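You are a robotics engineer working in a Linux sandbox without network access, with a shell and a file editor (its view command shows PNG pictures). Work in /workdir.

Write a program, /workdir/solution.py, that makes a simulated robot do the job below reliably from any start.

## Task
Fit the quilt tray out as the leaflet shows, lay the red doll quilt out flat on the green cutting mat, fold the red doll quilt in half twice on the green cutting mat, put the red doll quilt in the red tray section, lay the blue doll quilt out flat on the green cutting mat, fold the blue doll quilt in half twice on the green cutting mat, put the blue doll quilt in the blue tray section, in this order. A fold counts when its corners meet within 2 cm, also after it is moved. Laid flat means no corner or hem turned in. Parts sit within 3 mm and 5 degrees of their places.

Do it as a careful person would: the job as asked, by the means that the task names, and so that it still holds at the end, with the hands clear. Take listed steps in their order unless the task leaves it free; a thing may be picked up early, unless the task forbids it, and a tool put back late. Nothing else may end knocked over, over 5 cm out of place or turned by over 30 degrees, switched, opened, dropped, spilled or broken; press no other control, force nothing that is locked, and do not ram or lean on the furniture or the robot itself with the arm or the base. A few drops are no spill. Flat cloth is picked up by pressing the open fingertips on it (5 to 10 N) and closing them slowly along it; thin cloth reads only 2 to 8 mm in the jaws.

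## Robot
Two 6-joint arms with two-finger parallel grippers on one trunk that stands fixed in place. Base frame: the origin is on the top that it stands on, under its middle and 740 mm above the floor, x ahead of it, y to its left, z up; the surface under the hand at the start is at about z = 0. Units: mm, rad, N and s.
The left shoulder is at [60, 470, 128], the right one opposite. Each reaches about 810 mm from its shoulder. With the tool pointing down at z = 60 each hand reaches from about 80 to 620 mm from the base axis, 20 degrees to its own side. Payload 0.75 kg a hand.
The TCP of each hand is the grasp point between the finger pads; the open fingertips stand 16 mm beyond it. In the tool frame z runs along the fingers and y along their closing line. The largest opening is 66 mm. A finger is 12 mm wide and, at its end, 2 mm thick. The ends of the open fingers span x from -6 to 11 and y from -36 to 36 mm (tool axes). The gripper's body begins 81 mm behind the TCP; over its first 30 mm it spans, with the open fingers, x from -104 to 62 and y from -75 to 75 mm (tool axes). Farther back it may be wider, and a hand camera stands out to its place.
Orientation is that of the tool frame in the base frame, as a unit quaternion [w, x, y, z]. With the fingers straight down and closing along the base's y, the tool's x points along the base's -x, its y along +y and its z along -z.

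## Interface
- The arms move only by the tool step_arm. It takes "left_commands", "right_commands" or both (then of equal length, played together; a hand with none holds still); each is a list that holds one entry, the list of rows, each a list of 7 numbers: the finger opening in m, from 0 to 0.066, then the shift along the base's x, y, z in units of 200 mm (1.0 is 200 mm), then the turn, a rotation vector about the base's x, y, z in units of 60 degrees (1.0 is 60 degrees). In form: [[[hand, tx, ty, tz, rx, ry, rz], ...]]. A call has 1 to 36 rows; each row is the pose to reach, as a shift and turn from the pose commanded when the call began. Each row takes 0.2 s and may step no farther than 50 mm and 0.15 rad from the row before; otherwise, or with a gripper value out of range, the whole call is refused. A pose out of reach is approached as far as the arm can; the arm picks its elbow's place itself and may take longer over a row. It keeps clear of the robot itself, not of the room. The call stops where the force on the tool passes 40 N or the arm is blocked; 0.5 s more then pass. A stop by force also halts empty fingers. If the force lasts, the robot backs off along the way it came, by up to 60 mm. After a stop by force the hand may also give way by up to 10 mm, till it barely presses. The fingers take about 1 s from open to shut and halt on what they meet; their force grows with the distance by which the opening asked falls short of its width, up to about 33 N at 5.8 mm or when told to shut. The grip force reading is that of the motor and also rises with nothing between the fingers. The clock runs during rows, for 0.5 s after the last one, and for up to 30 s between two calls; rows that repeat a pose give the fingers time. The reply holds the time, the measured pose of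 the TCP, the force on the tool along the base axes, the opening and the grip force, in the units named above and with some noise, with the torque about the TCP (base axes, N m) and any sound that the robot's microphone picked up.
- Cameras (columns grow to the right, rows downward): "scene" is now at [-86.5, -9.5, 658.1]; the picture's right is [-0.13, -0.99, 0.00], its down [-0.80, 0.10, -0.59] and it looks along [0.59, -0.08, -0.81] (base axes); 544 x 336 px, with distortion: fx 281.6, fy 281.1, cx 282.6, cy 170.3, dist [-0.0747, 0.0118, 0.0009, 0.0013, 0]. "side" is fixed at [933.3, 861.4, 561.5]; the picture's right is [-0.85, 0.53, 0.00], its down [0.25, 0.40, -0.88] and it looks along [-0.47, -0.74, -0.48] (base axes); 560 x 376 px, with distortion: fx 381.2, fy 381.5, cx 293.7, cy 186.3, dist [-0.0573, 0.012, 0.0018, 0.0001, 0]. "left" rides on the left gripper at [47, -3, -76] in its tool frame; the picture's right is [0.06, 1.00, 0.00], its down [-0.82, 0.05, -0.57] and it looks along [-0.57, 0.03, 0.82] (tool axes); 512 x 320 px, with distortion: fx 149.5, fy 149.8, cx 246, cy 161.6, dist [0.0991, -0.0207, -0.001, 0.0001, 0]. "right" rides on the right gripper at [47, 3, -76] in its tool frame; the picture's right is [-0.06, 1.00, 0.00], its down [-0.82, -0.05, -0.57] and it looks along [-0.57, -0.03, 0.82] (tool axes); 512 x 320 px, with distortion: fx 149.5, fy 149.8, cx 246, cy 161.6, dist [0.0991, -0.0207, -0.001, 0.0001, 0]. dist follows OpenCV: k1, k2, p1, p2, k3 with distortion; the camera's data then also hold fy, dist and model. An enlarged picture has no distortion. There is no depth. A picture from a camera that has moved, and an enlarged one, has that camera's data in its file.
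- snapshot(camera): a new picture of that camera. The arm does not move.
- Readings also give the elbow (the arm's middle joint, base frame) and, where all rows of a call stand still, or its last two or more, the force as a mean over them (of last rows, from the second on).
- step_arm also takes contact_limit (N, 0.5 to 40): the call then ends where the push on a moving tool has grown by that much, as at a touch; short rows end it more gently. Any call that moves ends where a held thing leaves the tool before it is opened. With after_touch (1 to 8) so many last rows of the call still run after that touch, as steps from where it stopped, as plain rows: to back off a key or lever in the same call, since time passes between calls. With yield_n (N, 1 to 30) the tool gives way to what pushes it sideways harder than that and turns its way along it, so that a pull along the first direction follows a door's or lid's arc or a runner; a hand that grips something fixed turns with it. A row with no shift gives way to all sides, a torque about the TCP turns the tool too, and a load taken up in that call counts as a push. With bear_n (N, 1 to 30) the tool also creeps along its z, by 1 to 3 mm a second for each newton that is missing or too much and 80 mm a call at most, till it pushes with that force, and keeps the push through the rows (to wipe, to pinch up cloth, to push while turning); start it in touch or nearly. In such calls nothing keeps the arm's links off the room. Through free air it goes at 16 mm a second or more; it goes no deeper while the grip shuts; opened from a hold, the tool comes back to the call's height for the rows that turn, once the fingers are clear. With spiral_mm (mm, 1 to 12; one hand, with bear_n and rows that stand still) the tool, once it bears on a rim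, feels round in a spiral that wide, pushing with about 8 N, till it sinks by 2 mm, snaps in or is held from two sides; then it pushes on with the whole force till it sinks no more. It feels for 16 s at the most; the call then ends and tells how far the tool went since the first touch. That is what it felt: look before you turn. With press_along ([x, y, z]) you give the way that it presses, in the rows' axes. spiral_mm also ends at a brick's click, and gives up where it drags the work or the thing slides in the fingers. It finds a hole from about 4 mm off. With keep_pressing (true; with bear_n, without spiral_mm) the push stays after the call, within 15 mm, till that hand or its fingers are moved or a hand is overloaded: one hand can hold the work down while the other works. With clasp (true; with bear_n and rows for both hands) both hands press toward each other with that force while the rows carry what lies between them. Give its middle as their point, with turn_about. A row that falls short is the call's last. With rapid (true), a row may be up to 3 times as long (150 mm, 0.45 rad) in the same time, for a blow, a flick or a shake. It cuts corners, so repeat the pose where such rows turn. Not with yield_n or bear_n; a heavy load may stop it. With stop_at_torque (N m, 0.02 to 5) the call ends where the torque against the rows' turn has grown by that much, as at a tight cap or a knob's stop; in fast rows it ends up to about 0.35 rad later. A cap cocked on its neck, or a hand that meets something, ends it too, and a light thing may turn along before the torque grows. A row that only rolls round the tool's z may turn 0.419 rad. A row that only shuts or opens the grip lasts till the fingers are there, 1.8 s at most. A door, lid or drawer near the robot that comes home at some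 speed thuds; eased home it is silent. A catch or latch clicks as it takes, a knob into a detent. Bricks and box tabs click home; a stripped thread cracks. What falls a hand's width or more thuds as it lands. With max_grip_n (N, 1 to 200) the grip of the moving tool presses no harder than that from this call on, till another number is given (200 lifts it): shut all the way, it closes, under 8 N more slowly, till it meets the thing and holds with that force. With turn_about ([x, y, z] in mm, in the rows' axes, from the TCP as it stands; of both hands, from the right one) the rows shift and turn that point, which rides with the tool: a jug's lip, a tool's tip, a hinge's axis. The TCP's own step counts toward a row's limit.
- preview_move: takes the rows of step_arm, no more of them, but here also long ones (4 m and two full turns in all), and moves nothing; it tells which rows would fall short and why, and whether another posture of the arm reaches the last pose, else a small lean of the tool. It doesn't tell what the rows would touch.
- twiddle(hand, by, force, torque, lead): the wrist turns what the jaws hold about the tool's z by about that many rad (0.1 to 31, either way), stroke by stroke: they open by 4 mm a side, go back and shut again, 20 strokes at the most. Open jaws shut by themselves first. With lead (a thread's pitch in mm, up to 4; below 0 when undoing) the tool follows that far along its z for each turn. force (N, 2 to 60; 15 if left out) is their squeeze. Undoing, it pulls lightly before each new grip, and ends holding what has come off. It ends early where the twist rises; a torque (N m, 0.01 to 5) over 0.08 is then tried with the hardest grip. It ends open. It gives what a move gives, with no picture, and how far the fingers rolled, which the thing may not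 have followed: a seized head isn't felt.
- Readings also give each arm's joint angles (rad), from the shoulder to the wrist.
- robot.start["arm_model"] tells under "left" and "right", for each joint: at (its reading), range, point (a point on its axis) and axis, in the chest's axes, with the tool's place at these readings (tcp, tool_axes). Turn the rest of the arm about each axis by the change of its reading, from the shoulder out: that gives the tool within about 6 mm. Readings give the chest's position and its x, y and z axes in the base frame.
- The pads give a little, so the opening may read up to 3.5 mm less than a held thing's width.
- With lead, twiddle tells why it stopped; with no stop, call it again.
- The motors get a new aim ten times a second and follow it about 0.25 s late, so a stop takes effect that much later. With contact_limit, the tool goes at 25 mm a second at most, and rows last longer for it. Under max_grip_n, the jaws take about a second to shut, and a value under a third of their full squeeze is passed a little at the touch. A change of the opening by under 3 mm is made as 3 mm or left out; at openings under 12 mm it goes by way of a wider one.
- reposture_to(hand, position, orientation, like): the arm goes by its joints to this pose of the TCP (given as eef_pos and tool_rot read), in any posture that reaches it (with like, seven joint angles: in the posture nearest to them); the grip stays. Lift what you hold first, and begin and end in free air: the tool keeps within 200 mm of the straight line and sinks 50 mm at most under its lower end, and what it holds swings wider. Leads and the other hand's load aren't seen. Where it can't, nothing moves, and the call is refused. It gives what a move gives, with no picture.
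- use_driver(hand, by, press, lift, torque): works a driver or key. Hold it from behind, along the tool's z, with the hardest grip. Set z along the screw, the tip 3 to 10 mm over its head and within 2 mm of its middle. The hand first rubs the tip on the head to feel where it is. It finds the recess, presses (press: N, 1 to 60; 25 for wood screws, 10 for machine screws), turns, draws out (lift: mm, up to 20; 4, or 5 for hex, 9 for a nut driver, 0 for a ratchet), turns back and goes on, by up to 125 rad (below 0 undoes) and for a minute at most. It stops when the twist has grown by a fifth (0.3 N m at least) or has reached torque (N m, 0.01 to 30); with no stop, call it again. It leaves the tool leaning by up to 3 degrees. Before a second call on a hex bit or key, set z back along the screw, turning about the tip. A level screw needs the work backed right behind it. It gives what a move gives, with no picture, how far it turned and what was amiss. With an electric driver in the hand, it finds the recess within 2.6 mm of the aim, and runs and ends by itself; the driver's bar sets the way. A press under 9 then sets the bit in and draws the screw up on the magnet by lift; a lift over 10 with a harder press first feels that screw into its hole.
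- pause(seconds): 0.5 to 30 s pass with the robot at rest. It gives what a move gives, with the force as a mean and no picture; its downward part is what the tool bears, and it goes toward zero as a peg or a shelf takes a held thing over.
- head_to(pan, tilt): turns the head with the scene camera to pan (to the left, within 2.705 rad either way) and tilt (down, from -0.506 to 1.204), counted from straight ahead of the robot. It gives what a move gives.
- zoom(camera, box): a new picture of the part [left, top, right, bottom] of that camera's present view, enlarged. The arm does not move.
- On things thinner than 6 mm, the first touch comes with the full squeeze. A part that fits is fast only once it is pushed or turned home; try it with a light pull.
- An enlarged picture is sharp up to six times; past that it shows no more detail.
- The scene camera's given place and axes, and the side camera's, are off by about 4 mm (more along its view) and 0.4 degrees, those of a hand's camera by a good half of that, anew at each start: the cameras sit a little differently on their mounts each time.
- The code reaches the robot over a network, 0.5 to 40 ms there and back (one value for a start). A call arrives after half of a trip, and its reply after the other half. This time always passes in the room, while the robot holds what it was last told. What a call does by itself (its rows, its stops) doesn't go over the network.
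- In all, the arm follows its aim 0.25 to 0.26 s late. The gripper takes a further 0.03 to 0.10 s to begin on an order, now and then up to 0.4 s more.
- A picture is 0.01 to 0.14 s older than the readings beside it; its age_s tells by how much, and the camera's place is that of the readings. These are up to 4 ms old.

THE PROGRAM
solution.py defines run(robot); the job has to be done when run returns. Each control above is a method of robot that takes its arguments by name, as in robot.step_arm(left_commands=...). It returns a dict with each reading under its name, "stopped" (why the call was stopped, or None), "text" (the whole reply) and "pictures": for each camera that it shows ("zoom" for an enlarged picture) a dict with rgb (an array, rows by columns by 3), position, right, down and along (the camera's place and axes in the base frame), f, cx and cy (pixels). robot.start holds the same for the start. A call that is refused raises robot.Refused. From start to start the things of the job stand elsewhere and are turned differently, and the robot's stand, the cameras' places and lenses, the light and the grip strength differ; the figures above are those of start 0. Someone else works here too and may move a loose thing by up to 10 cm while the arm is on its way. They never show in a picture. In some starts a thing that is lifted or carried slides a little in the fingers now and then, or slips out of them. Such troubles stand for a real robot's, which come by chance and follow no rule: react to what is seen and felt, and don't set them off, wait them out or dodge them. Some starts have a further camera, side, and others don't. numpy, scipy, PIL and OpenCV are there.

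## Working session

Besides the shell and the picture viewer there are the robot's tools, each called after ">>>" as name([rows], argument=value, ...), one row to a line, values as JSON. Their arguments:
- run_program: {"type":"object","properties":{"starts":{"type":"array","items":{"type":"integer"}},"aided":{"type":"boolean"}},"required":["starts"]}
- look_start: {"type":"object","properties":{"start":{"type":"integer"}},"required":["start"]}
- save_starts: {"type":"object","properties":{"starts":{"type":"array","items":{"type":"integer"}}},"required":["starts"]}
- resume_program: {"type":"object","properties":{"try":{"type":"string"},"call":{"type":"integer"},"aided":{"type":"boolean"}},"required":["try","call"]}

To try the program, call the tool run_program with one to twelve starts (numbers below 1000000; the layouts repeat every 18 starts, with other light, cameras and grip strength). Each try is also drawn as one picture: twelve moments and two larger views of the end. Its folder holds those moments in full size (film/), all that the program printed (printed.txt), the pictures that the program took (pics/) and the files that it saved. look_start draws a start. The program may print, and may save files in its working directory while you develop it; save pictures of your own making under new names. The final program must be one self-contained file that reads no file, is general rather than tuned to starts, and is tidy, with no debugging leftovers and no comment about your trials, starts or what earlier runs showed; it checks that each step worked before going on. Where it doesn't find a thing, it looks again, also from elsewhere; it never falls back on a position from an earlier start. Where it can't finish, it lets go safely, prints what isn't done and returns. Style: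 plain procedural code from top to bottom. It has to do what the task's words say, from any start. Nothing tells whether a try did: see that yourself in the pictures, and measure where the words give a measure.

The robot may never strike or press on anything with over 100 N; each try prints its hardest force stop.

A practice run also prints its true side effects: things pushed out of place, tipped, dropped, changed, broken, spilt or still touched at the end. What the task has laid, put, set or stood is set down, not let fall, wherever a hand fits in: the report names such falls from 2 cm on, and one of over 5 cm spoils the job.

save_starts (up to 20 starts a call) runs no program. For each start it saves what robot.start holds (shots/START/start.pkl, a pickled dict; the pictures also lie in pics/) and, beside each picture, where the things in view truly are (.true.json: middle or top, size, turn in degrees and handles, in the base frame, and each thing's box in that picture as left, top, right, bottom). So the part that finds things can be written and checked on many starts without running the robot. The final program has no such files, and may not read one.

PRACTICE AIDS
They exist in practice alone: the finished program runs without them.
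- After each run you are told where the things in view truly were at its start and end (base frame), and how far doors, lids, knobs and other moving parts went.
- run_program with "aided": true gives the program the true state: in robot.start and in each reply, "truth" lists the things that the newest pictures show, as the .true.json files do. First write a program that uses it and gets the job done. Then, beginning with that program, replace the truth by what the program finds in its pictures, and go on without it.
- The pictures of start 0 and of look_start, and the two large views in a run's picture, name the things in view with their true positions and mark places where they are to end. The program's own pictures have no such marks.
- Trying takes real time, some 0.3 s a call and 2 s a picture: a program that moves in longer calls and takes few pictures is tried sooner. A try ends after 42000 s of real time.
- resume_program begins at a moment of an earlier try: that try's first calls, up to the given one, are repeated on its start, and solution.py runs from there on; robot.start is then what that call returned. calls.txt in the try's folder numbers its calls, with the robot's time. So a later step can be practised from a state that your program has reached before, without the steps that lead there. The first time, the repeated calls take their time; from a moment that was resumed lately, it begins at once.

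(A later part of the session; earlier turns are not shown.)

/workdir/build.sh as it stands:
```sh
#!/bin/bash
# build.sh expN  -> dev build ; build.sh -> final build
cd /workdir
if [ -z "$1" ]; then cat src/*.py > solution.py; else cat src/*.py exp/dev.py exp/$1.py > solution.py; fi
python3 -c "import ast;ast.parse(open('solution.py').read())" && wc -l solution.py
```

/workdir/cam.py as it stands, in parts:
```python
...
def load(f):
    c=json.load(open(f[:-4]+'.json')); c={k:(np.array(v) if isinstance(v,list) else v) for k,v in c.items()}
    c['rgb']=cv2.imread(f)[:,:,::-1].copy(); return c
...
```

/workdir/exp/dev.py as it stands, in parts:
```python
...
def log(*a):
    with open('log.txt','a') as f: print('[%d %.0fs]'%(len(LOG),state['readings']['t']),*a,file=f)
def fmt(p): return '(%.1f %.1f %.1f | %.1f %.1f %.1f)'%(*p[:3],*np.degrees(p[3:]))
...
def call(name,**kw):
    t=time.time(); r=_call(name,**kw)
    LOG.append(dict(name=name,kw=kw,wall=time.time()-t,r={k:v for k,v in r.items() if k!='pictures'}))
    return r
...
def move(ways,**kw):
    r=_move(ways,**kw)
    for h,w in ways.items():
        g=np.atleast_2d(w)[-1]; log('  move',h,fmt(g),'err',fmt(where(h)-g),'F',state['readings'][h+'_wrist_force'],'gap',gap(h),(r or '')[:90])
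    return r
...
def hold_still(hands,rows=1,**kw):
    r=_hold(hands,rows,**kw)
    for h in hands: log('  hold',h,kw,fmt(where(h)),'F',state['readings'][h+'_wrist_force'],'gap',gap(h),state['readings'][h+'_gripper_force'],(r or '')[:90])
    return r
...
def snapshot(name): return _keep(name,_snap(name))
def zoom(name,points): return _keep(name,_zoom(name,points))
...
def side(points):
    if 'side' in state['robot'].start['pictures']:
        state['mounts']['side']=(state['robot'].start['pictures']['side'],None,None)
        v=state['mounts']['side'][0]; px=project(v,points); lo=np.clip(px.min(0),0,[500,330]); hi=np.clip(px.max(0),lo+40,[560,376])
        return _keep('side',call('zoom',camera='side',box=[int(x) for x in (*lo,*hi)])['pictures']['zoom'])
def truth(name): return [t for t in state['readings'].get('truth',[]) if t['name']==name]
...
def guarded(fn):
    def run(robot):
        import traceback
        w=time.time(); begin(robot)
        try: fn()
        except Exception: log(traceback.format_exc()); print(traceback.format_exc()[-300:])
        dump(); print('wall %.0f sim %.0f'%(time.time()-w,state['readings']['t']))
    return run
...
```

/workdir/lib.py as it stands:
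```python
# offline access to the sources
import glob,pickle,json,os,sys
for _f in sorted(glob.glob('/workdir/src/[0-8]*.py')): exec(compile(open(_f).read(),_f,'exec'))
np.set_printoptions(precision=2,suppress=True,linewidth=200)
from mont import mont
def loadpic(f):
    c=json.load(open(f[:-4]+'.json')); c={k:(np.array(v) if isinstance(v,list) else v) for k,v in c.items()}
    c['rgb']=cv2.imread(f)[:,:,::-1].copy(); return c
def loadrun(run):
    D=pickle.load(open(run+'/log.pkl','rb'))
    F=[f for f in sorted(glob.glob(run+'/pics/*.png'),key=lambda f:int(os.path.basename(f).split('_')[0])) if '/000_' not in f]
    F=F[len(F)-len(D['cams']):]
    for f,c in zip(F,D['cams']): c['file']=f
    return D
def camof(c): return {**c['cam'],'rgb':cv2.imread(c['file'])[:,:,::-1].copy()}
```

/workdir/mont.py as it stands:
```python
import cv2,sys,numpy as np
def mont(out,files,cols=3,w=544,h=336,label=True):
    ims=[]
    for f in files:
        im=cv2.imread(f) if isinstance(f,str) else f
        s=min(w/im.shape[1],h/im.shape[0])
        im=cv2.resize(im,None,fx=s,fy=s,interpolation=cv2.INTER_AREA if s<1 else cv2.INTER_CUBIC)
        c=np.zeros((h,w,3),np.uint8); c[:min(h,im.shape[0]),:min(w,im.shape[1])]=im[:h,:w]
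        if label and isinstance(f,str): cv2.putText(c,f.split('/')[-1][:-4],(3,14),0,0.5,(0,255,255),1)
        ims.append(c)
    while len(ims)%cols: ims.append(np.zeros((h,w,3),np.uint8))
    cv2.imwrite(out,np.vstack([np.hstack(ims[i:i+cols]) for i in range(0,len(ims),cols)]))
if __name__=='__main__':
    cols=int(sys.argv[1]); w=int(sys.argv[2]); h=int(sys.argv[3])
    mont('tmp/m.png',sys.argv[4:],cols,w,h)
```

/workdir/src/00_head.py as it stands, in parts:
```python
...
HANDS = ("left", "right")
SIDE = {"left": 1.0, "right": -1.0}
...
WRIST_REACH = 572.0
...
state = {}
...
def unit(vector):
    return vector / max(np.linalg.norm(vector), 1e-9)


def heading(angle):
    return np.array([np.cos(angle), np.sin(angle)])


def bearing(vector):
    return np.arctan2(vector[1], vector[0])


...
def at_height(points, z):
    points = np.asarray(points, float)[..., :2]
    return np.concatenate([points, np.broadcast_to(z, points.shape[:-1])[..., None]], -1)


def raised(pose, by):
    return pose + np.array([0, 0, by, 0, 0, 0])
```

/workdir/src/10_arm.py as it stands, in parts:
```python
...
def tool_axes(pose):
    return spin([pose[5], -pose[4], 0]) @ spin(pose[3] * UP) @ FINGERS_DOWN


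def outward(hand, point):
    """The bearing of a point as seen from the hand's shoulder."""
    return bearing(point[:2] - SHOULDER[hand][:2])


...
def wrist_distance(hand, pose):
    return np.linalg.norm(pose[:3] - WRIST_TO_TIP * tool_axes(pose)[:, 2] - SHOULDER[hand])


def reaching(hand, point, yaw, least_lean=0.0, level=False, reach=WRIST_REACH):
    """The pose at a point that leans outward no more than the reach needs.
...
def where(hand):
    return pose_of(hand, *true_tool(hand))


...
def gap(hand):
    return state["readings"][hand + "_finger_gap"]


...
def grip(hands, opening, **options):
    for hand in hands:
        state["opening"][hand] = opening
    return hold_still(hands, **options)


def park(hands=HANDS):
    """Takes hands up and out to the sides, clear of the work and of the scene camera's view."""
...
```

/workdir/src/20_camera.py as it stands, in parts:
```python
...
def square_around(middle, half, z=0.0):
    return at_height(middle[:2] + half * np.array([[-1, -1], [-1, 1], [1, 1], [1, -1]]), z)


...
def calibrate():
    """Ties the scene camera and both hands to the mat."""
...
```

View /workdir/tmp/m.png

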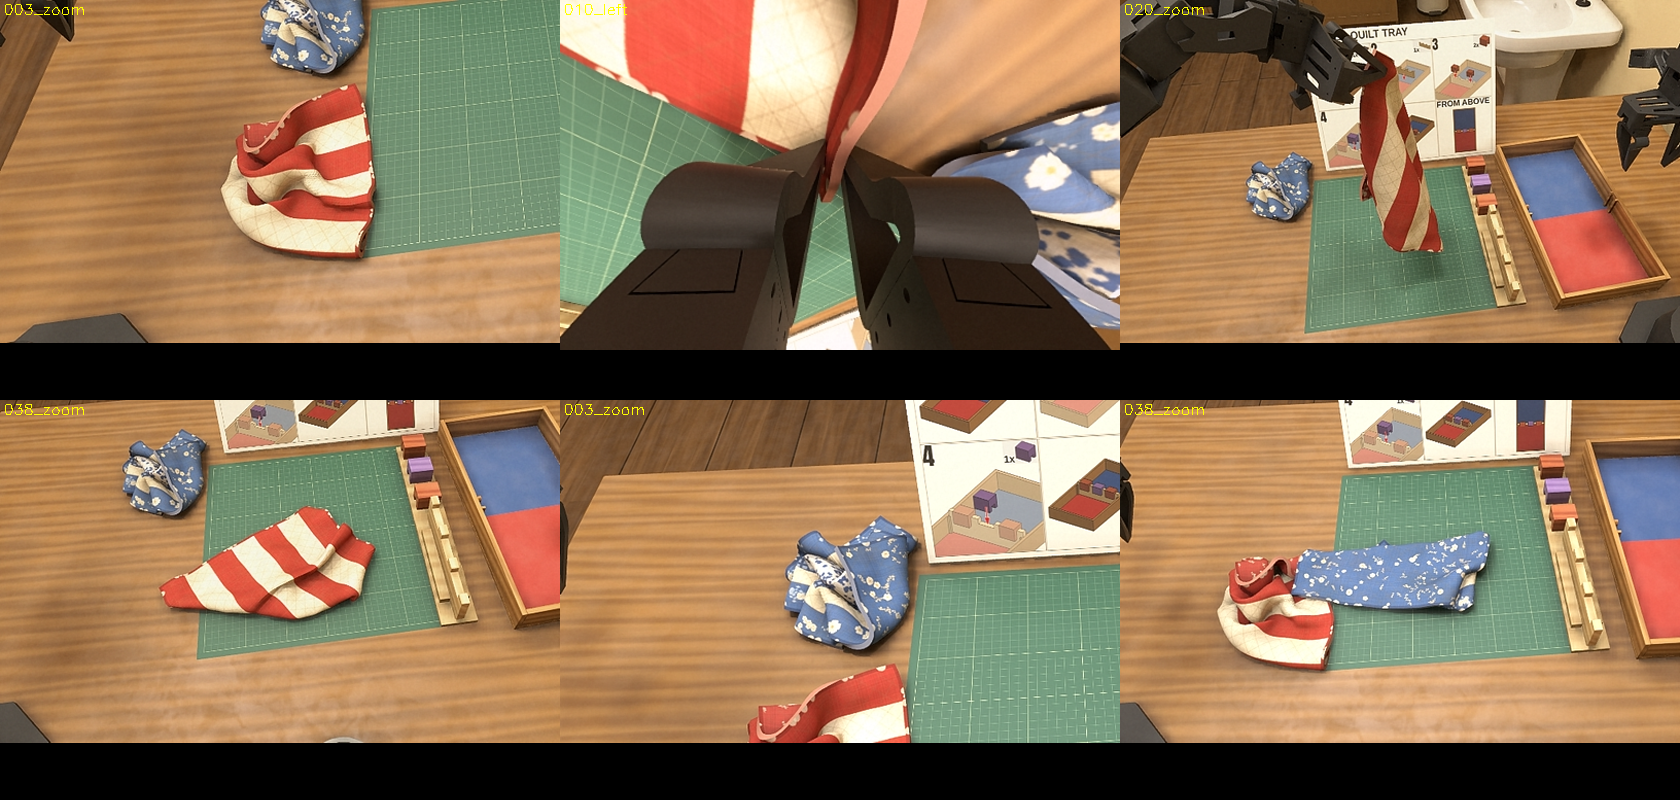

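```bash
cd /workdir && python3 - <<'E'
import pickle,numpy as np
T={}
for k in range(18):
    s=pickle.load(open(f'shots/{k}/start.pkl','rb')); T[round(s['pictures']['scene']['f'],2),round(s['pictures']['left']['f'],2)]=k
    print(k,'side' in s['pictures'],end='; ')
print(); print(T)
print([(np.round(j['range'],2).tolist()) for j in s['arm_model']['left']['joints']] if 'joints' in s['arm_model']['left'] else s['arm_model']['left'])
open('exp/dev.py','a').write(f'''def start_number():
    p=state['robot'].start['pictures']
    return {T}.get((round(p['scene']['f'],2),round(p['left']['f'],2)),-1)
''')
E
grep -A2 'move left.* 10.0 |' runs/008_start2/log.txt runs/008_start3/log.txt runs/007_start5/log.txt| cut -c1-200 | head -24
```

```text
0 True; 1 True; 2 True; 3 True; 4 True; 5 True; 6 True; 7 True; 8 True; 9 True; 10 True; 11 True; 12 True; 13 True; 14 True; 15 True; 16 True; 17 True; 
{(281.6, 149.5): 0, (288.4, 149.5): 1, (272.3, 149.5): 2, (240.3, 149.5): 3, (292.6, 149.5): 4, (297.2, 149.5): 5, (305.5, 149.5): 6, (259.3, 149.5): 7, (284.0, 149.5): 8, (282.7, 149.5): 9, (308.4, 149.5): 10, (276.9, 149.5): 11, (253.9, 149.5): 12, (288.3, 149.5): 13, (265.3, 149.5): 14, (262.9, 149.5): 15, (299.9, 149.5): 16, (242.8, 149.5): 17}
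{'at': [1.1205, 0.8409, 0.0, 0.24976, 0.0007, 2.06734, 1.11544], 'range': [[-3.05433, 3.05433], [-1.81514, 1.22173], [0.0, 0.0], [0.03491, 3.10669], [-3.05433, 3.05433], [-1.8326, 2.19911], [-3.05433, 3.05433]], 'point': [[60.0, 470.0, -48.0], [60.0, 470.0, 0.0], [60.0, 470.0, 0.0], [174.6, 233.0, 155.7], [251.8, 73.3, 248.1], [290.4, -6.6, 294.3], [289.6, -5.1, 189.5]], 'axis': [[0.0, 0.0, -1.0], [0.9003, 0.4352, 0.0], [0.0, 0.0, 0.0], [0.9003, 0.4352, 0.0], [-0.386, 0.7985, -0.4619], [0.9005, 0.4349, -0.0007], [0.0077, -0.0145, 0.9999]], 'slides': [False, False, False, False, False, False, False], 'tcp': [288.9, -3.7, 94.6], 'tool_axes': [[-1.0, 0.0046, 0.007], [0.0047, 0.9999, 0.0145], [-0.0069, 0.0145, -0.9999]]}
runs/007_start5/log.txt:[55 68s]   move left (376.5 58.4 10.0 | -52.4 0.0 0.0) err (-1.1 0.4 -1.7 | -0.0 -0.1 -0.1) F [0.7, 0.1, 2.3] gap 40.1 
runs/007_start5/log.txt-[56 70s]   hold left {'bear_n': 7} (375.2 58.6 6.2 | -52.9 -0.1 -0.1) F [1.1, 0.4, 8.8] gap 39.8 0.1 
runs/007_start5/log.txt-[56 70s] TOUCH left (375.2 58.6 6.2 | -52.9 -0.1 -0.1) t: 70.0
--
runs/007_start5/log.txt:[93 122s]   move left (326.5 98.4 10.0 | -11.5 0.0 0.0) err (-0.4 3.4 -3.3 | -0.8 -0.4 0.6) F [0.2, 1.4, 15.6] gap 65.0 
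runs/007_start5/log.txt-[93 122s]   move right (326.5 -91.6 10.0 | 11.5 0.0 0.0) err (-0.1 -0.8 -8.9 | -0.3 -0.2 -0.8) F [0.2, 2.0, 3.6] gap 66.0 
runs/007_start5/log.txt-[94 124s]   hold left {'bear_n': 7} (326.2 102.0 6.6 | -12.2 -0.4 0.5) F [0.4, 1.5, 9.3] gap 65.5 0.0 
```

```bash
cd /workdir && cat > exp/cl.py <<'E'
NAMES={'red':'red doll quilt','blue':'blue doll quilt'}
def peek(colour,pics=True,tag=''):
    state['tag']=tag
    zoom('scene',square_around(state['mat']+[0,20,0],250))
    q=truth(NAMES[colour]); m=truth('green cutting mat')
    if m: state['off']=state['mat'][:2]-m[0]['top'][:2]
    if not q: log('not seen'); return None
    q=q[0]; C=np.array(q['own_corners']); C[:,:2]+=state['off']
    if pics: side(square_around(np.array(q['centre']),170,q['centre'][2]))
    log('PEEK',tag,C.round().astype(int).tolist(),'sides',np.linalg.norm(C-np.roll(C,-1,0),axis=1),'open',q['lies_open'],'top',q['top_z'],{k:v for k,v in q.items() if k not in('name','centre','corners','own_corners','lies_open','top_z','box')})
    return C
def pinch(poses,opening=50,rows=4,press=7,high=110):
    for h in poses: state['opening'][h]=opening
    move({h:[raised(where(h),max(0,high-where(h)[2])),raised(p,high),raised(p,40)] for h,p in poses.items()})
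    move({h:raised(p,10) for h,p in poses.items()},step=12,rest=1)
    for h in poses:
        hold_still([h],6,bear_n=press)
        r=call('step_arm',**{h+'_commands':[[[o/1000,0,0,0,0,0,0] for o in np.linspace(opening,0,rows+1)[1:]]]},bear_n=press)
        state['opening'][h]=0
        log('  closed',h,fmt(where(h)),'gap',gap(h),state['readings'][h+'_wrist_force'],r['stopped'])
def pair(x,y,z,span,lean=0.6,end=0.0):
    out={}
    for h in HANDS:
        p=reaching(h,np.array([x,y+SIDE[h]*span/2,z]),-SIDE[h]*np.pi/2,lean)
        p[4:]=(1-end)*p[4:]+end*np.array([lean,0])
        out[h]=p
    return out
def go(pairs,**kw): return move({h:[p[h] for p in pairs] for h in HANDS},**kw)
def span(): return np.linalg.norm(where('left')[:3]-where('right')[:3])
def let_go(hands,opening=24,back=60):
    grip(hands,opening,rows=2)
    move({h:[np.r_[where(h)[:3]-back*tool_axes(where(h))[:,2],where(h)[3:]]] for h in hands},step=15)
def lay(y,sp,x0=550,x1=235,L=290,lean=0.55,step=25):
    go([pair(x0,y,L+25,sp)])
    go([pair(x0-(x0-x1)*np.sin(t),y,12+(L-12)*np.cos(t),sp,lean,end=t/(np.pi/2)) for t in np.linspace(0.1,np.pi/2,10)],step=step,rest=1)
def corner_grasps(a,b,inward,inset=22,deep=12):
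    u=unit(a-b); al=bearing(u)
    return {'left':reaching('left',at_height(a-u*inset+inward*deep,0),al-np.pi,level=True),'right':reaching('right',at_height(b+u*inset+inward*deep,0),al,level=True)}
def far_pair(C):
    k=int(np.argmax((C+np.roll(C,-1,0))[:,0])); a,b,c,d=np.roll(C,-k,0)[:,:2]
    return (a,b,c,d) if a[1]>b[1] else (b,a,d,c)   # far left, far right, near right, near left
def first_lay(my):
    C=peek('red',tag='start')
    pinch({'left':reaching('left',at_height(C[2]+[-16,14,0],0),-1.0,level=True),'right':reaching('right',at_height(C[3]+[14,14,0],0),1.1,level=True)})
    move({h:raised(where(h),90) for h in HANDS},step=20)
    go([pair(340,my+110,280,200)])
    go([pair(480,my+20,320,215)])
E
cat > exp/e7_.py <<'E'
def main():
    calibrate(); my=state['mat'][1]
    first_lay(my)
    peek('red',tag='hang')
    for s in (235,250,265,280,295):
        r=go([pair(480,my+20,320,s)],step=4,rest=2); log('span',s,span(),gap('left'),gap('right'))
        if s in(265,295): peek('red',tag='hang %d'%s)
        if r: break
    lay(my+20,min(span(),265)); peek('red',tag='laid'); snapshot('left')
    let_go(HANDS); park(); C=peek('red',tag='released')
    a,b,c,d=far_pair(C)
    pinch(corner_grasps(a,b,unit(c+d-a-b))); snapshot('left'); snapshot('right')
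    move({h:raised(where(h),90) for h in HANDS},step=20); peek('red',tag='lifted')
    go([pair(500,my+20,320,254)]); peek('red',tag='hang2')
    lay(my+20,254); peek('red',tag='laid2')
    let_go(HANDS); park(); C=peek('red',tag='released2')
run=guarded(main)
E
cat exp/cl.py exp/e7_.py > exp/e7.py; ./build.sh e7
```

```text
1147 solution.py
```

>>> run_program(starts=[0], aided=true)

```text
start 0: the program ran to its end; ended at 117 s after 77 calls; force stops 1, the hardest at 48 N; side effects: none; picture: runs/012_start0/film.png
truly, at the start (base frame, mm): oak quilt tray middle [379.0, -368.0, 25.0], turned -87.0 degrees; tray divider middle [290.0, -195.0, 36.0], turned 0.0 degrees; cedar block middle [420.0, -195.0, 24.0], turned 0.0 degrees; lavender block middle [480.0, -195.0, 24.0], turned 0.0 degrees; cedar block middle [540.0, -195.0, 24.0], turned 0.0 degrees; red doll quilt middle [298.0, 268.0, 20.0], its own corners [[296.0, 264.0, 3.0], [377.0, 326.0, 10.0], [418.0, 199.0, 22.0], [221.0, 178.0, 3.0]], 35% lying open; green cutting mat top [380.0, 0.0, 0.0], turned -90.0 degrees; red tray section top [275.0, -373.0, 6.0], turned -87.0 degrees; blue doll quilt middle [548.0, 261.0, 22.0], its own corners [[460.0, 265.0, 3.0], [576.0, 327.0, 3.0], [668.0, 245.0, 9.0], [546.0, 264.0, 74.0]], 28% lying open; blue tray section top [483.0, -362.0, 6.0], turned -87.0 degrees; fittings holder middle [375.0, -195.0, 10.0], turned -90.0 degrees
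truly, at the end (base frame, mm): oak quilt tray middle [379.0, -368.0, 25.0], turned -87.0 degrees; tray divider middle [290.0, -195.0, 36.0], turned 0.0 degrees; cedar block middle [420.0, -195.0, 24.0], turned 0.0 degrees; lavender block middle [480.0, -195.0, 24.0], turned 0.0 degrees; cedar block middle [540.0, -195.0, 24.0], turned 0.0 degrees; red doll quilt middle [273.0, 8.0, 10.0], its own corners [[362.0, -108.0, 3.0], [350.0, 163.0, 4.0], [364.0, 79.0, 8.0], [302.0, -110.0, 26.0]], 49% lying open; green cutting mat top [380.0, 0.0, 0.0], turned -90.0 degrees; red tray section top [275.0, -373.0, 6.0], turned -87.0 degrees; blue doll quilt middle [548.0, 261.0, 22.0], its own corners [[460.0, 265.0, 3.0], [576.0, 327.0, 3.0], [668.0, 245.0, 9.0], [546.0, 264.0, 74.0]], 28% lying open; blue tray section top [483.0, -362.0, 6.0], turned -87.0 degrees; fittings holder middle [375.0, -195.0, 10.0], turned -90.0 degrees
wall 567 sim 117
```

```bash
cd /workdir && cat > show.py <<'E'
# show.py run [names] [first last] : montage of a run's pictures, labelled by tag
import sys
from lib import *
run=sys.argv[1]; names=sys.argv[2].split(',') if len(sys.argv)>2 else None
lo,hi=(int(sys.argv[3]),int(sys.argv[4])) if len(sys.argv)>4 else (17,999)
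cols=int(sys.argv[5]) if len(sys.argv)>5 else 4
D=loadrun(run); ims=[]
for k,c in enumerate(D['cams']):
    if lo<=k<=hi and (names is None or names==['all'] or c['name'] in names):
        im=cv2.imread(c['file']); cv2.putText(im,'%d %s'%(k,c['tag']),(4,22),0,0.8,(0,255,255),2); ims.append(im)
mont('tmp/m.png',ims,cols,1600//cols,int(1600//cols*0.68)); print(len(ims))
E
sed -n '/PEEK start/,$p' runs/012_start0/log.txt | grep -v ' pic ' | cut -c1-200 ; python3 show.py runs/012_start0 scene,side 17 60 5
```

```text
[31 44s] PEEK start [[294, 265, 3], [375, 327, 10], [416, 200, 22], [219, 179, 3]] sides [102.2 134.  199.  114.1] open 0.35 top 68.0 {}
[32 49s]   move left (400.3 213.6 40.0 | -57.3 0.0 0.0) err (-4.4 0.8 -6.5 | 0.2 -1.1 0.5) F [0.5, -1.5, 3.6] gap 50.0 
[32 49s]   move right (233.3 192.6 40.0 | 63.0 15.6 30.6) err (-2.2 -4.0 -15.4 | 0.2 -0.6 -1.4) F [0.4, 1.1, 2.5] gap 50.0 
[33 50s]   move left (400.3 213.6 10.0 | -57.3 0.0 0.0) err (-0.2 1.6 -1.2 | -0.6 0.1 0.2) F [-0.5, 0.0, 2.9] gap 50.0 
[33 50s]   move right (233.3 192.6 10.0 | 63.0 15.6 30.6) err (1.8 1.2 2.8 | -0.5 0.4 0.3) F [0.5, 1.6, 5.4] gap 50.0 
[34 52s]   hold left {'bear_n': 7} (402.2 214.1 2.8 | -58.0 0.6 -0.2) F [-0.5, -0.7, 12.6] gap 50.2 0.6 
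[35 54s]   closed left (399.6 210.8 2.8 | -58.4 0.4 -0.4) gap 2.7 [-3.1, -0.7, 9.1] None
[36 56s]   hold right {'bear_n': 7} (236.5 198.9 11.4 | 62.4 16.1 31.6) F [-2.5, -14.3, 7.1] gap 50.0 0.0 
[37 63s]   closed right (231.8 206.9 11.1 | 63.5 15.6 32.4) gap 6.1 [-3.1, -5.6, 11.0] None
[38 65s]   move left (399.7 210.9 92.8 | -58.4 0.4 -0.4) err (3.4 1.7 -3.9 | 0.4 -0.3 0.6) F [2.0, -1.0, -5.1] gap 2.7 
[38 65s]   move right (231.8 206.9 101.1 | 63.5 15.6 32.4) err (11.9 -3.8 -17.6 | -0.6 0.2 -1.8) F [-1.1, -6.9, -2.7] gap 6.1 
[39 67s]   move left (340.0 210.6 280.0 | -90.0 25.2 -23.4) err (-7.2 -12.0 2.2 | -1.1 -1.5 -1.9) F [4.7, -10.9, 3.7] gap 2.6 
[39 67s]   move right (340.0 10.6 280.0 | 90.0 17.3 29.7) err (-16.8 16.2 5.1 | 1.9 -2.9 1.0) F [1.8, 9.5, -4.3] gap 6.1 
[40 69s]   move left (480.0 128.1 320.0 | -90.0 26.7 -21.7) err (-13.4 -22.6 -2.1 | -2.3 -1.0 -1.7) F [-8.5, -2.8, -7.3] gap 2.6 
[40 69s]   move right (480.0 -86.9 320.0 | 90.0 27.1 24.7) err (-11.3 17.9 4.7 | 2.9 -1.1 2.5) F [-9.1, 1.4, -8.8] gap 6.0 
[42 69s] PEEK hang [[458, -95, 75], [478, 156, 96], [451, 96, 344], [464, -89, 323]] sides [252.7 256.6 186.6 248.1] open 0.13 top 344.0 {}
[43 72s]   move left (480.0 138.1 320.0 | -90.0 27.0 -21.3) err (-14.7 -26.8 -9.3 | -3.0 -2.4 -1.5) F [9.8, -28.8, 5.0] gap 2.6 
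[43 72s]   move right (480.0 -96.9 320.0 | 90.0 26.6 23.6) err (-13.7 23.0 -9.5 | 2.1 -2.0 1.4) F [8.4, 28.1, 3.2] gap 4.9 
[43 72s] span 235 185.171092083326 2.6 4.9
[44 73s]   move left (480.0 145.6 320.0 | -90.0 27.2 -21.0) err (-19.6 -40.3 -7.4 | -3.8 -3.0 -2.9) F [-1.0, -2.3, -0.8] gap 2.6 stopped in row 5 (left hand): the arm was blocked; the commanded pose i
[44 73s]   move right (480.0 -104.4 320.0 | 90.0 25.9 22.6) err (-21.6 37.9 -7.4 | 3.8 -1.9 3.2) F [3.6, 6.8, 4.4] gap 4.9 stopped in row 5 (left hand): the arm was blocked; the commanded pose is now 
[44 73s] span 250 171.7725265229565 2.6 4.9
[45 75s]   move left (550.0 106.5 315.0 | -90.0 35.9 -26.6) err (1.0 -3.6 -5.2 | -0.4 -0.5 0.1) F [-10.4, 4.7, -5.8] gap 2.6 
[45 75s]   move right (550.0 -65.2 315.0 | 90.0 38.9 32.1) err (1.2 0.5 -16.5 | -0.2 -1.3 -1.0) F [-5.6, -2.9, -2.7] gap 4.8 
[46 79s]   move left (235.0 106.5 12.0 | -90.0 31.5 0.0) err (19.8 13.4 79.4 | -1.1 -1.0 -5.3) F [-0.1, 6.1, -4.2] gap 2.6 stopped in row 19 (left hand): the force on the tool passed its limit at 48 N
[46 79s]   move right (235.0 -65.2 12.0 | 90.0 31.5 0.0) err (18.5 -10.6 82.5 | 0.8 -1.1 5.8) F [-0.2, -6.3, -2.5] gap 3.7 stopped in row 19 (left hand): the force on the tool passed its limit at 48 N
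[48 79s] PEEK laid [[361, -104, 3], [351, 164, 3], [236, 107, 116], [250, -92, 94]] sides [268.2 171.  200.7 144. ] open 0.48 top 116.0 {}
[50 80s]   hold left {} (255.0 120.9 92.1 | -91.3 30.4 -4.9) F [-0.3, 2.1, -3.5] gap 23.6 0.1 
[50 80s]   hold right {} (254.1 -76.0 94.9 | 90.8 30.5 5.9) F [1.1, 3.7, -2.1] gap 23.8 0.2 
[51 82s]   move left (224.6 125.8 143.7 | -91.3 30.4 -4.9) err (2.9 -5.0 10.1 | 0.6 0.7 -1.1) F [0.6, -0.8, -5.3] gap 23.6 
[51 82s]   move right (223.7 -81.9 146.4 | 90.8 30.5 5.9) err (1.8 0.8 7.0 | -0.3 0.3 0.1) F [0.5, 1.2, -4.8] gap 23.8 
[52 87s]   move left (250.0 490.0 200.0 | 0.0 0.0 0.0) err (0.8 -1.4 3.4 | 0.7 -0.2 -0.3) F [-4.6, -0.9, -4.2] gap 23.6 
[52 87s]   move right (250.0 -490.0 200.0 | 0.0 0.0 0.0) err (0.3 0.1 5.1 | -0.3 0.1 -0.2) F [-3.2, 0.0, -4.4] gap 23.8 
[54 87s] PEEK released [[360, -107, 3], [348, 164, 4], [362, 80, 8], [300, -109, 26]] sides [271.3  85.3 199.7  64.3] open 0.49 top 46.0 {}
[55 92s]   move left (350.6 130.0 40.0 | -80.5 0.0 0.0) err (-4.2 39.1 69.0 | 7.5 -0.5 0.9) F [-6.9, 13.0, -5.6] gap 49.6 
[55 92s]   move right (357.4 89.4 40.0 | 99.5 -4.0 23.7) err (5.0 -42.0 75.8 | -7.6 0.2 -0.8) F [-5.0, -16.0, 2.6] gap 49.8 
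[56 92s]   move left (350.6 130.0 10.0 | -80.5 0.0 0.0) err (-4.3 38.7 97.1 | 7.3 -0.7 1.0) F [-6.6, 11.2, -6.2] gap 49.6 
[56 92s]   move right (357.4 89.4 10.0 | 99.5 -4.0 23.7) err (7.8 -37.5 103.7 | -7.2 0.9 0.1) F [2.8, -3.8, 9.6] gap 49.8 
[57 93s]   hold left {'bear_n': 7} (346.4 168.6 107.0 | -73.2 -0.7 1.0) F [-4.9, 11.1, -7.1] gap 49.6 0.0 
[58 95s]   closed left (346.5 169.1 105.7 | -73.5 -0.7 1.2) gap 0.0 [-5.4, 10.6, -7.4] None
[59 97s]   hold right {'bear_n': 7} (365.4 52.3 112.0 | 92.3 -3.2 23.9) F [-1.2, -10.3, 9.5] gap 49.8 0.0 
[60 99s]   closed right (366.1 53.0 111.6 | 92.2 -3.0 24.0) gap 0.0 [-0.9, -9.9, 9.0] None
[63 100s]   move left (346.8 169.0 195.1 | -73.2 -0.7 1.3) err (0.1 -2.6 -5.2 | -0.1 -0.7 0.5) F [-2.1, 5.6, -12.6] gap 0.0 
[63 100s]   move right (366.1 53.0 201.6 | 92.2 -3.0 24.0) err (-0.9 -2.5 -5.1 | -0.8 -0.2 -0.6) F [-5.6, -13.0, 3.1] gap 0.0 
[65 100s] PEEK lifted [[360, -107, 3], [348, 164, 4], [362, 80, 8], [300, -109, 26]] sides [271.3  85.3 199.7  64.3] open 0.49 top 46.0 {}
[66 103s]   move left (500.0 147.6 320.0 | -90.0 27.7 -20.3) err (-3.6 -7.8 7.7 | -1.3 0.1 -2.1) F [-8.1, 5.3, -4.9] gap 0.0 
[66 103s]   move right (500.0 -106.4 320.0 | 90.0 29.1 24.1) err (-13.0 7.7 -18.9 | 1.8 -2.1 -2.0) F [10.0, 10.1, 6.4] gap 0.0 
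[68 103s] PEEK hang2 [[360, -107, 3], [348, 164, 4], [362, 80, 8], [300, -109, 26]] sides [271.3  85.3 199.7  64.3] open 0.49 top 46.0 {}
[69 104s]   move left (550.0 147.6 315.0 | -90.0 33.5 -22.0) err (1.2 1.9 -0.2 | -0.3 -0.1 -0.0) F [-8.9, 5.2, -6.0] gap 0.0 
[69 104s]   move right (550.0 -106.4 315.0 | 90.0 35.9 26.6) err (-0.2 -2.2 4.9 | 0.2 0.1 0.3) F [-9.1, -7.3, -4.5] gap 0.0 
[70 108s]   move left (235.0 147.6 12.0 | -90.0 31.5 0.0) err (-3.0 4.5 5.1 | -0.3 0.7 -0.1) F [1.3, -1.9, 3.5] gap 0.0 
[70 108s]   move right (235.0 -106.4 12.0 | 90.0 31.5 0.0) err (-3.8 0.6 7.2 | 0.4 0.9 0.8) F [0.1, 1.4, 4.1] gap 0.0 
[72 108s] PEEK laid2 [[360, -107, 3], [348, 164, 4], [362, 80, 8], [300, -109, 26]] sides [271.3  85.3 199.7  64.3] open 0.49 top 46.0 {}
[73 110s]   hold left {} (230.9 152.4 15.6 | -90.6 32.3 0.2) F [-0.2, -0.6, 2.8] gap 24.0 0.1 
[73 110s]   hold right {} (231.1 -106.0 18.9 | 90.4 32.4 0.8) F [-0.8, 1.5, 2.9] gap 24.0 0.1 
[74 111s]   move left (198.9 152.2 66.3 | -90.6 32.3 0.2) err (0.9 -4.2 2.1 | 0.2 -0.1 -0.3) F [1.2, 0.0, -4.7] gap 24.0 
[74 111s]   move right (199.0 -106.7 69.5 | 90.4 32.4 0.8) err (-1.0 -0.8 -1.7 | 0.5 -0.2 -0.5) F [0.1, -0.2, -5.4] gap 24.0 
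[75 117s]   move left (250.0 490.0 200.0 | 0.0 0.0 0.0) err (0.2 -1.5 2.2 | 0.4 -0.1 0.6) F [-3.3, 0.0, -4.6] gap 24.0 
[75 117s]   move right (250.0 -490.0 200.0 | 0.0 0.0 0.0) err (0.8 0.9 4.0 | -0.8 -0.1 -0.7) F [-3.7, 0.6, -4.2] gap 24.0 
[77 117s] PEEK released2 [[360, -107, 3], [348, 164, 4], [362, 80, 8], [300, -109, 26]] sides [271.3  85.3 199.7  64.3] open 0.49 top 46.0 {}
13
```

View /workdir/tmp/m.png

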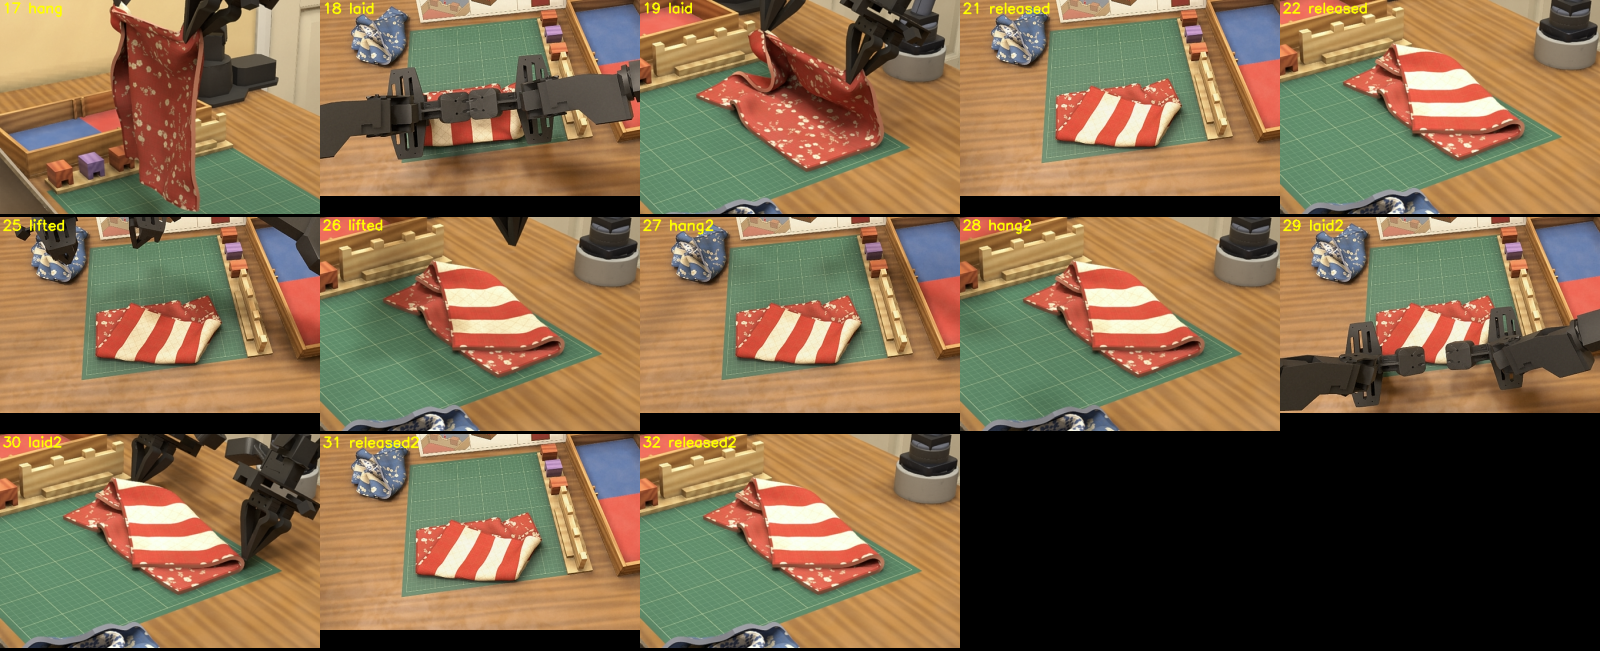

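```bash
cd /workdir
python3 - <<'E'
p='exp/cl.py'; s=open(p).read()
s=s.replace("hold_still([h],6,bear_n=press)","hold_still([h],6,bear_n=press,press_along=[0,0,-1])").replace("]]]},bear_n=press)","]]]},bear_n=press,press_along=[0,0,-1])")
a=s.index("def pair("); b=s.index("def go(")
s=s[:a]+'''def facing(tips,tilt=0.0,level=False):
    line=tips['left'][:2]-tips['right'][:2]; al=bearing(line)
    inward=np.clip((245-np.linalg.norm(line))/230,0,0.75); out={}
    for h in HANDS:
        ahead=al-np.pi*(h=='left'); base=heading(ahead)*inward+tilt*heading(al-np.pi/2)
        away=heading(ahead) if level else heading(outward(h,tips[h]))
        for extra in np.arange(0,1.2,0.02):
            p=np.r_[tips[h],ahead,base+away*extra]
            if wrist_distance(h,p)<WRIST_REACH: break
        out[h]=p
    return out
def pair(x,y,z,span,tilt=0.4):
    return facing({h:np.array([x,y+SIDE[h]*span/2,z]) for h in HANDS},tilt)
def stretch(most=262):
    while span()<most-6:
        before=span(); u=unit(where('left')[:3]-where('right')[:3]); d=min(10,(most-before)/2)
        move({h:where(h)+np.r_[SIDE[h]*u*d,0,0,0] for h in HANDS},step=5)
        log('stretch',before,span())
        if span()-before<0.8*d:
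            move({h:where(h)-np.r_[SIDE[h]*u*8,0,0,0] for h in HANDS},step=5); break
    return span()
'''+s[b:]
a=s.index("def lay("); b=s.index("def far_pair(")
s=s[:a]+'''def lay(y,sp,x0=550,x1=240,L=285,tilt=0.5,step=25):
    go([pair(x0,y,L+25,sp)])
    go([pair(x0-(x0-x1)*np.sin(t),y,12+(L-12)*np.cos(t),sp,tilt) for t in np.linspace(0.1,np.pi/2,10)],step=step,rest=1)
def corner_grasps(a,b,inward,inset=20,deep=12):
    u=unit(a-b)
    return facing({'left':at_height(a-u*inset+inward*deep,0),'right':at_height(b+u*inset+inward*deep,0)},level=True)
def up(hands,by=90): move({h:raised(where(h),by) for h in hands},step=20)
def cycle(C,my,tag):
    a,b,c,d=far_pair(C)
    pinch(corner_grasps(a,b,unit(c+d-a-b))); snapshot('left'); snapshot('right')
    up(HANDS); sp=span()
    go([pair(500,my+20,320,sp)]); sp=stretch(); peek('red',tag='hang'+tag)
    lay(my+20,sp); peek('red',tag='laid'+tag)
    let_go(HANDS); park(); return peek('red',tag='released'+tag)
def fold_one(C,tag='',short=12,tilt=0.5,height=0.5):
    a,b,c,d=far_pair(C); inward=unit(c+d-a-b)
    G=corner_grasps(a,b,inward); pinch(G)
    u=unit(d-c); T={'left':d-u*20-inward*short,'right':c+u*20-inward*short}
    way=[]
    for t in np.linspace(0.25,np.pi,12):
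        f=(1-np.cos(t))/2
        way.append(facing({h:at_height(G[h][:2]*(1-f)+T[h]*f,18+np.sin(t)*height*(np.linalg.norm(G[h][:2]-T[h])-36)) for h in HANDS},tilt*f))
    go(way,step=20,rest=1); peek('red',tag='fold1 held'+tag)
    let_go(HANDS); park(); return peek('red',tag='fold1'+tag)
'''+s[b:]
s=s.replace('''    go([pair(340,my+110,280,200)])
    go([pair(480,my+20,320,215)])
''','''    go([pair(340,my+110,280,165)])
    go([pair(480,my+20,320,165)])
    sp=stretch(); lay(my+20,sp,x1=260); let_go(HANDS); park()
    return peek('red',tag='first')
''')
open(p,'w').write(s)
E
cat > exp/e7_.py <<'E'
def main():
    calibrate(); my=state['mat'][1]
    C=first_lay(my)
    C=cycle(C,my,'2')
    C=cycle(C,my,'3')
    C=fold_one(C)
run=guarded(main)
E
cat exp/cl.py exp/e7_.py > exp/e7.py; ./build.sh e7
```

```text
1171 solution.py
```

>>> run_program(starts=[0], aided=true)

```text
start 0: the program ran to its end; ended at 202 s after 112 calls; force stops 0; side effects: none; picture: runs/013_start0/film.png
truly, at the start (base frame, mm): oak quilt tray middle [379.0, -368.0, 25.0], turned -87.0 degrees; tray divider middle [290.0, -195.0, 36.0], turned 0.0 degrees; cedar block middle [420.0, -195.0, 24.0], turned 0.0 degrees; lavender block middle [480.0, -195.0, 24.0], turned 0.0 degrees; cedar block middle [540.0, -195.0, 24.0], turned 0.0 degrees; red doll quilt middle [298.0, 268.0, 20.0], its own corners [[296.0, 264.0, 3.0], [377.0, 326.0, 10.0], [418.0, 199.0, 22.0], [221.0, 178.0, 3.0]], 35% lying open; green cutting mat top [380.0, 0.0, 0.0], turned -90.0 degrees; red tray section top [275.0, -373.0, 6.0], turned -87.0 degrees; blue doll quilt middle [548.0, 261.0, 22.0], its own corners [[460.0, 265.0, 3.0], [576.0, 327.0, 3.0], [668.0, 245.0,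 9.0], [546.0, 264.0, 74.0]], 28% lying open; blue tray section top [483.0, -362.0, 6.0], turned -87.0 degrees; fittings holder middle [375.0, -195.0, 10.0], turned -90.0 degrees
truly, at the end (base frame, mm): oak quilt tray middle [379.0, -368.0, 25.0], turned -87.0 degrees; tray divider middle [290.0, -195.0, 36.0], turned 0.0 degrees; cedar block middle [420.0, -195.0, 24.0], turned 0.0 degrees; lavender block middle [480.0, -195.0, 24.0], turned 0.0 degrees; cedar block middle [540.0, -195.0, 24.0], turned 0.0 degrees; red doll quilt middle [239.0, 18.0, 10.0], its own corners [[155.0, -118.0, 13.0], [199.0, 174.0, 4.0], [236.0, 167.0, 12.0], [160.0, -117.0, 4.0]], 44% lying open; green cutting mat top [380.0, 0.0, 0.0], turned -90.0 degrees; red tray section top [275.0, -373.0, 6.0], turned -87.0 degrees; blue doll quilt middle [548.0, 261.0, 22.0], its own corners [[460.0, 265.0, 3.0], [576.0, 327.0, 3.0], [668.0, 245.0, 9.0], [546.0, 264.0, 74.0]], 28% lying open; blue tray section top [483.0, -362.0, 6.0], turned -87.0 degrees; fittings holder middle [375.0, -195.0, 10.0], turned -90.0 degrees
wall 1230 sim 202
```

```bash
cd /workdir && sed -n '/PEEK start/,$p' runs/013_start0/log.txt | grep 'PEEK\|closed\|stretch\|stopped\| 1[28].0 |' | cut -c1-170 ; python3 show.py runs/013_start0 all 16 60 5
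```

```text
[31 44s] PEEK start [[294, 265, 3], [375, 327, 10], [416, 200, 22], [219, 179, 3]] sides [102.2 134.  199.  114.1] open 0.35 top 68.0 {}
[35 55s]   closed left (399.5 211.0 3.0 | -57.5 0.1 -0.1) gap 3.1 [-3.5, 0.0, 8.4] None
[37 64s]   closed right (230.0 198.4 11.1 | 63.6 15.5 32.6) gap 6.5 [-1.7, -1.9, 9.8] None
[41 72s] stretch 157.7422730101169 164.52841303831676
[44 78s]   move left (260.0 101.3 12.0 | -90.0 28.6 -20.9) err (-3.4 4.1 10.6 | -0.8 1.1 -0.7) F [0.1, -7.5, 4.4] gap 2.7 
[44 78s]   move right (260.0 -60.0 12.0 | 90.0 28.6 20.9) err (-5.3 -2.4 12.2 | 0.8 1.1 0.9) F [-1.0, 8.3, 5.8] gap 4.4 
[49 92s] PEEK first [[397, -85, 3], [329, 152, 3], [187, 82, 4], [270, -113, 28]] sides [246.6 158.3 213.3 132.4] open 0.51 top 47.0 {}
[53 101s]   closed left (328.0 128.2 6.4 | -73.7 3.5 -9.8) gap 6.5 [0.3, 0.5, 7.8] None
[55 110s]   closed right (378.0 -68.2 2.3 | 106.2 -2.3 9.7) gap 6.3 [-0.2, -0.4, 9.2] None
[60 115s] stretch 197.22212905802422 214.90031549602372
[61 116s] stretch 214.90031549602372 234.3655099949698
[62 117s] stretch 234.3655099949698 246.1443722980221
[63 118s] stretch 246.1443722980221 249.87084824292705
[66 119s] PEEK hang2 [[494, -121, 319], [517, 160, 294], [493, 196, 114], [474, -80, 84]] sides [283.  185.1 278.3 239.4] open 0.12 top 329.0 {}
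[68 125s]   move left (240.0 144.4 12.0 | -90.0 28.6 0.0) err (-4.6 3.0 10.2 | -0.7 1.3 -0.6) F [-0.1, -7.3, 4.4] gap 4.8 
[68 125s]   move right (240.0 -103.2 12.0 | 90.0 28.6 0.0) err (-3.6 -2.9 9.8 | 0.8 1.4 0.9) F [0.2, 8.5, 3.0] gap 4.4 
[70 125s] PEEK laid2 [[231, -120, 25], [258, 166, 8], [324, 204, 3], [355, -88, 3]] sides [287.8  76.3 293.6 129.9] open 0.57 top 39.0 {}
[75 133s] PEEK released2 [[281, -103, 13], [248, 181, 9], [324, 206, 3], [353, -86, 3]] sides [285.9  80.2 293.4  74.7] open 0.57 top 35.0 {}
[79 147s]   closed left (312.5 179.5 2.7 | -84.9 -0.2 -0.2) gap 6.1 [-0.3, -3.2, 9.3] None
[81 156s]   closed right (334.6 -65.5 0.9 | 96.1 0.4 0.5) gap 7.0 [0.4, 2.4, 9.8] None
[86 160s] stretch 245.04009875895656 250.7189769145714
[89 161s] PEEK hang3 [[480, -137, 81], [480, 154, 72], [504, 163, 317], [495, -117, 322]] sides [291.1 246.3 280.2 242.3] open 0.12 top 336.0 {}
[91 167s]   move left (240.0 142.8 12.0 | -90.0 28.6 -0.2) err (-4.5 4.6 8.8 | 0.1 1.5 -0.0) F [0.3, -0.8, 2.0] gap 3.7 
[91 167s]   move right (240.0 -101.5 12.0 | 90.0 28.6 0.2) err (-5.1 -3.8 2.2 | 0.1 0.8 -0.5) F [-0.9, 0.9, 4.9] gap 4.4 
[93 167s] PEEK laid3 [[398, -131, 5], [398, 167, 3], [236, 170, 23], [230, -118, 18]] sides [298.  163.3 288.1 169. ] open 0.72 top 34.0 {}
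[98 175s] PEEK released3 [[397, -131, 5], [398, 167, 3], [208, 171, 17], [179, -122, 10]] sides [298.  190.6 294.5 218.2] open 0.77 top 21.0 {}
[102 185s]   closed left (385.3 144.2 2.6 | -90.5 0.6 -0.4) gap 4.1 [-1.6, 1.0, 9.9] None
[104 189s]   closed right (381.3 -107.3 0.3 | 90.2 0.2 0.1) gap 3.7 [-0.9, 0.6, 9.0] None
[105 193s]   move left (218.3 150.4 18.0 | -95.7 28.5 -2.8) err (3.3 2.9 -0.7 | -0.2 0.1 0.4) F [0.3, -2.7, 3.9] gap 3.7 
[105 193s]   move right (193.2 -102.8 18.0 | 84.3 28.5 -2.8) err (6.7 -4.5 -0.3 | 0.2 0.3 0.0) F [0.1, 0.2, 2.4] gap 3.7 
[107 193s] PEEK fold1 held [[191, -125, 24], [224, 172, 19], [234, 168, 11], [158, -115, 5]] sides [298.9  13.4 293.1  39.4] open 0.39 top 36.0 {}
[112 202s] PEEK fold1 [[153, -117, 13], [197, 175, 4], [234, 168, 12], [158, -116, 4]] sides [295.4  38.5 294.1  10.3] open 0.44 top 26.0 {}
22
```

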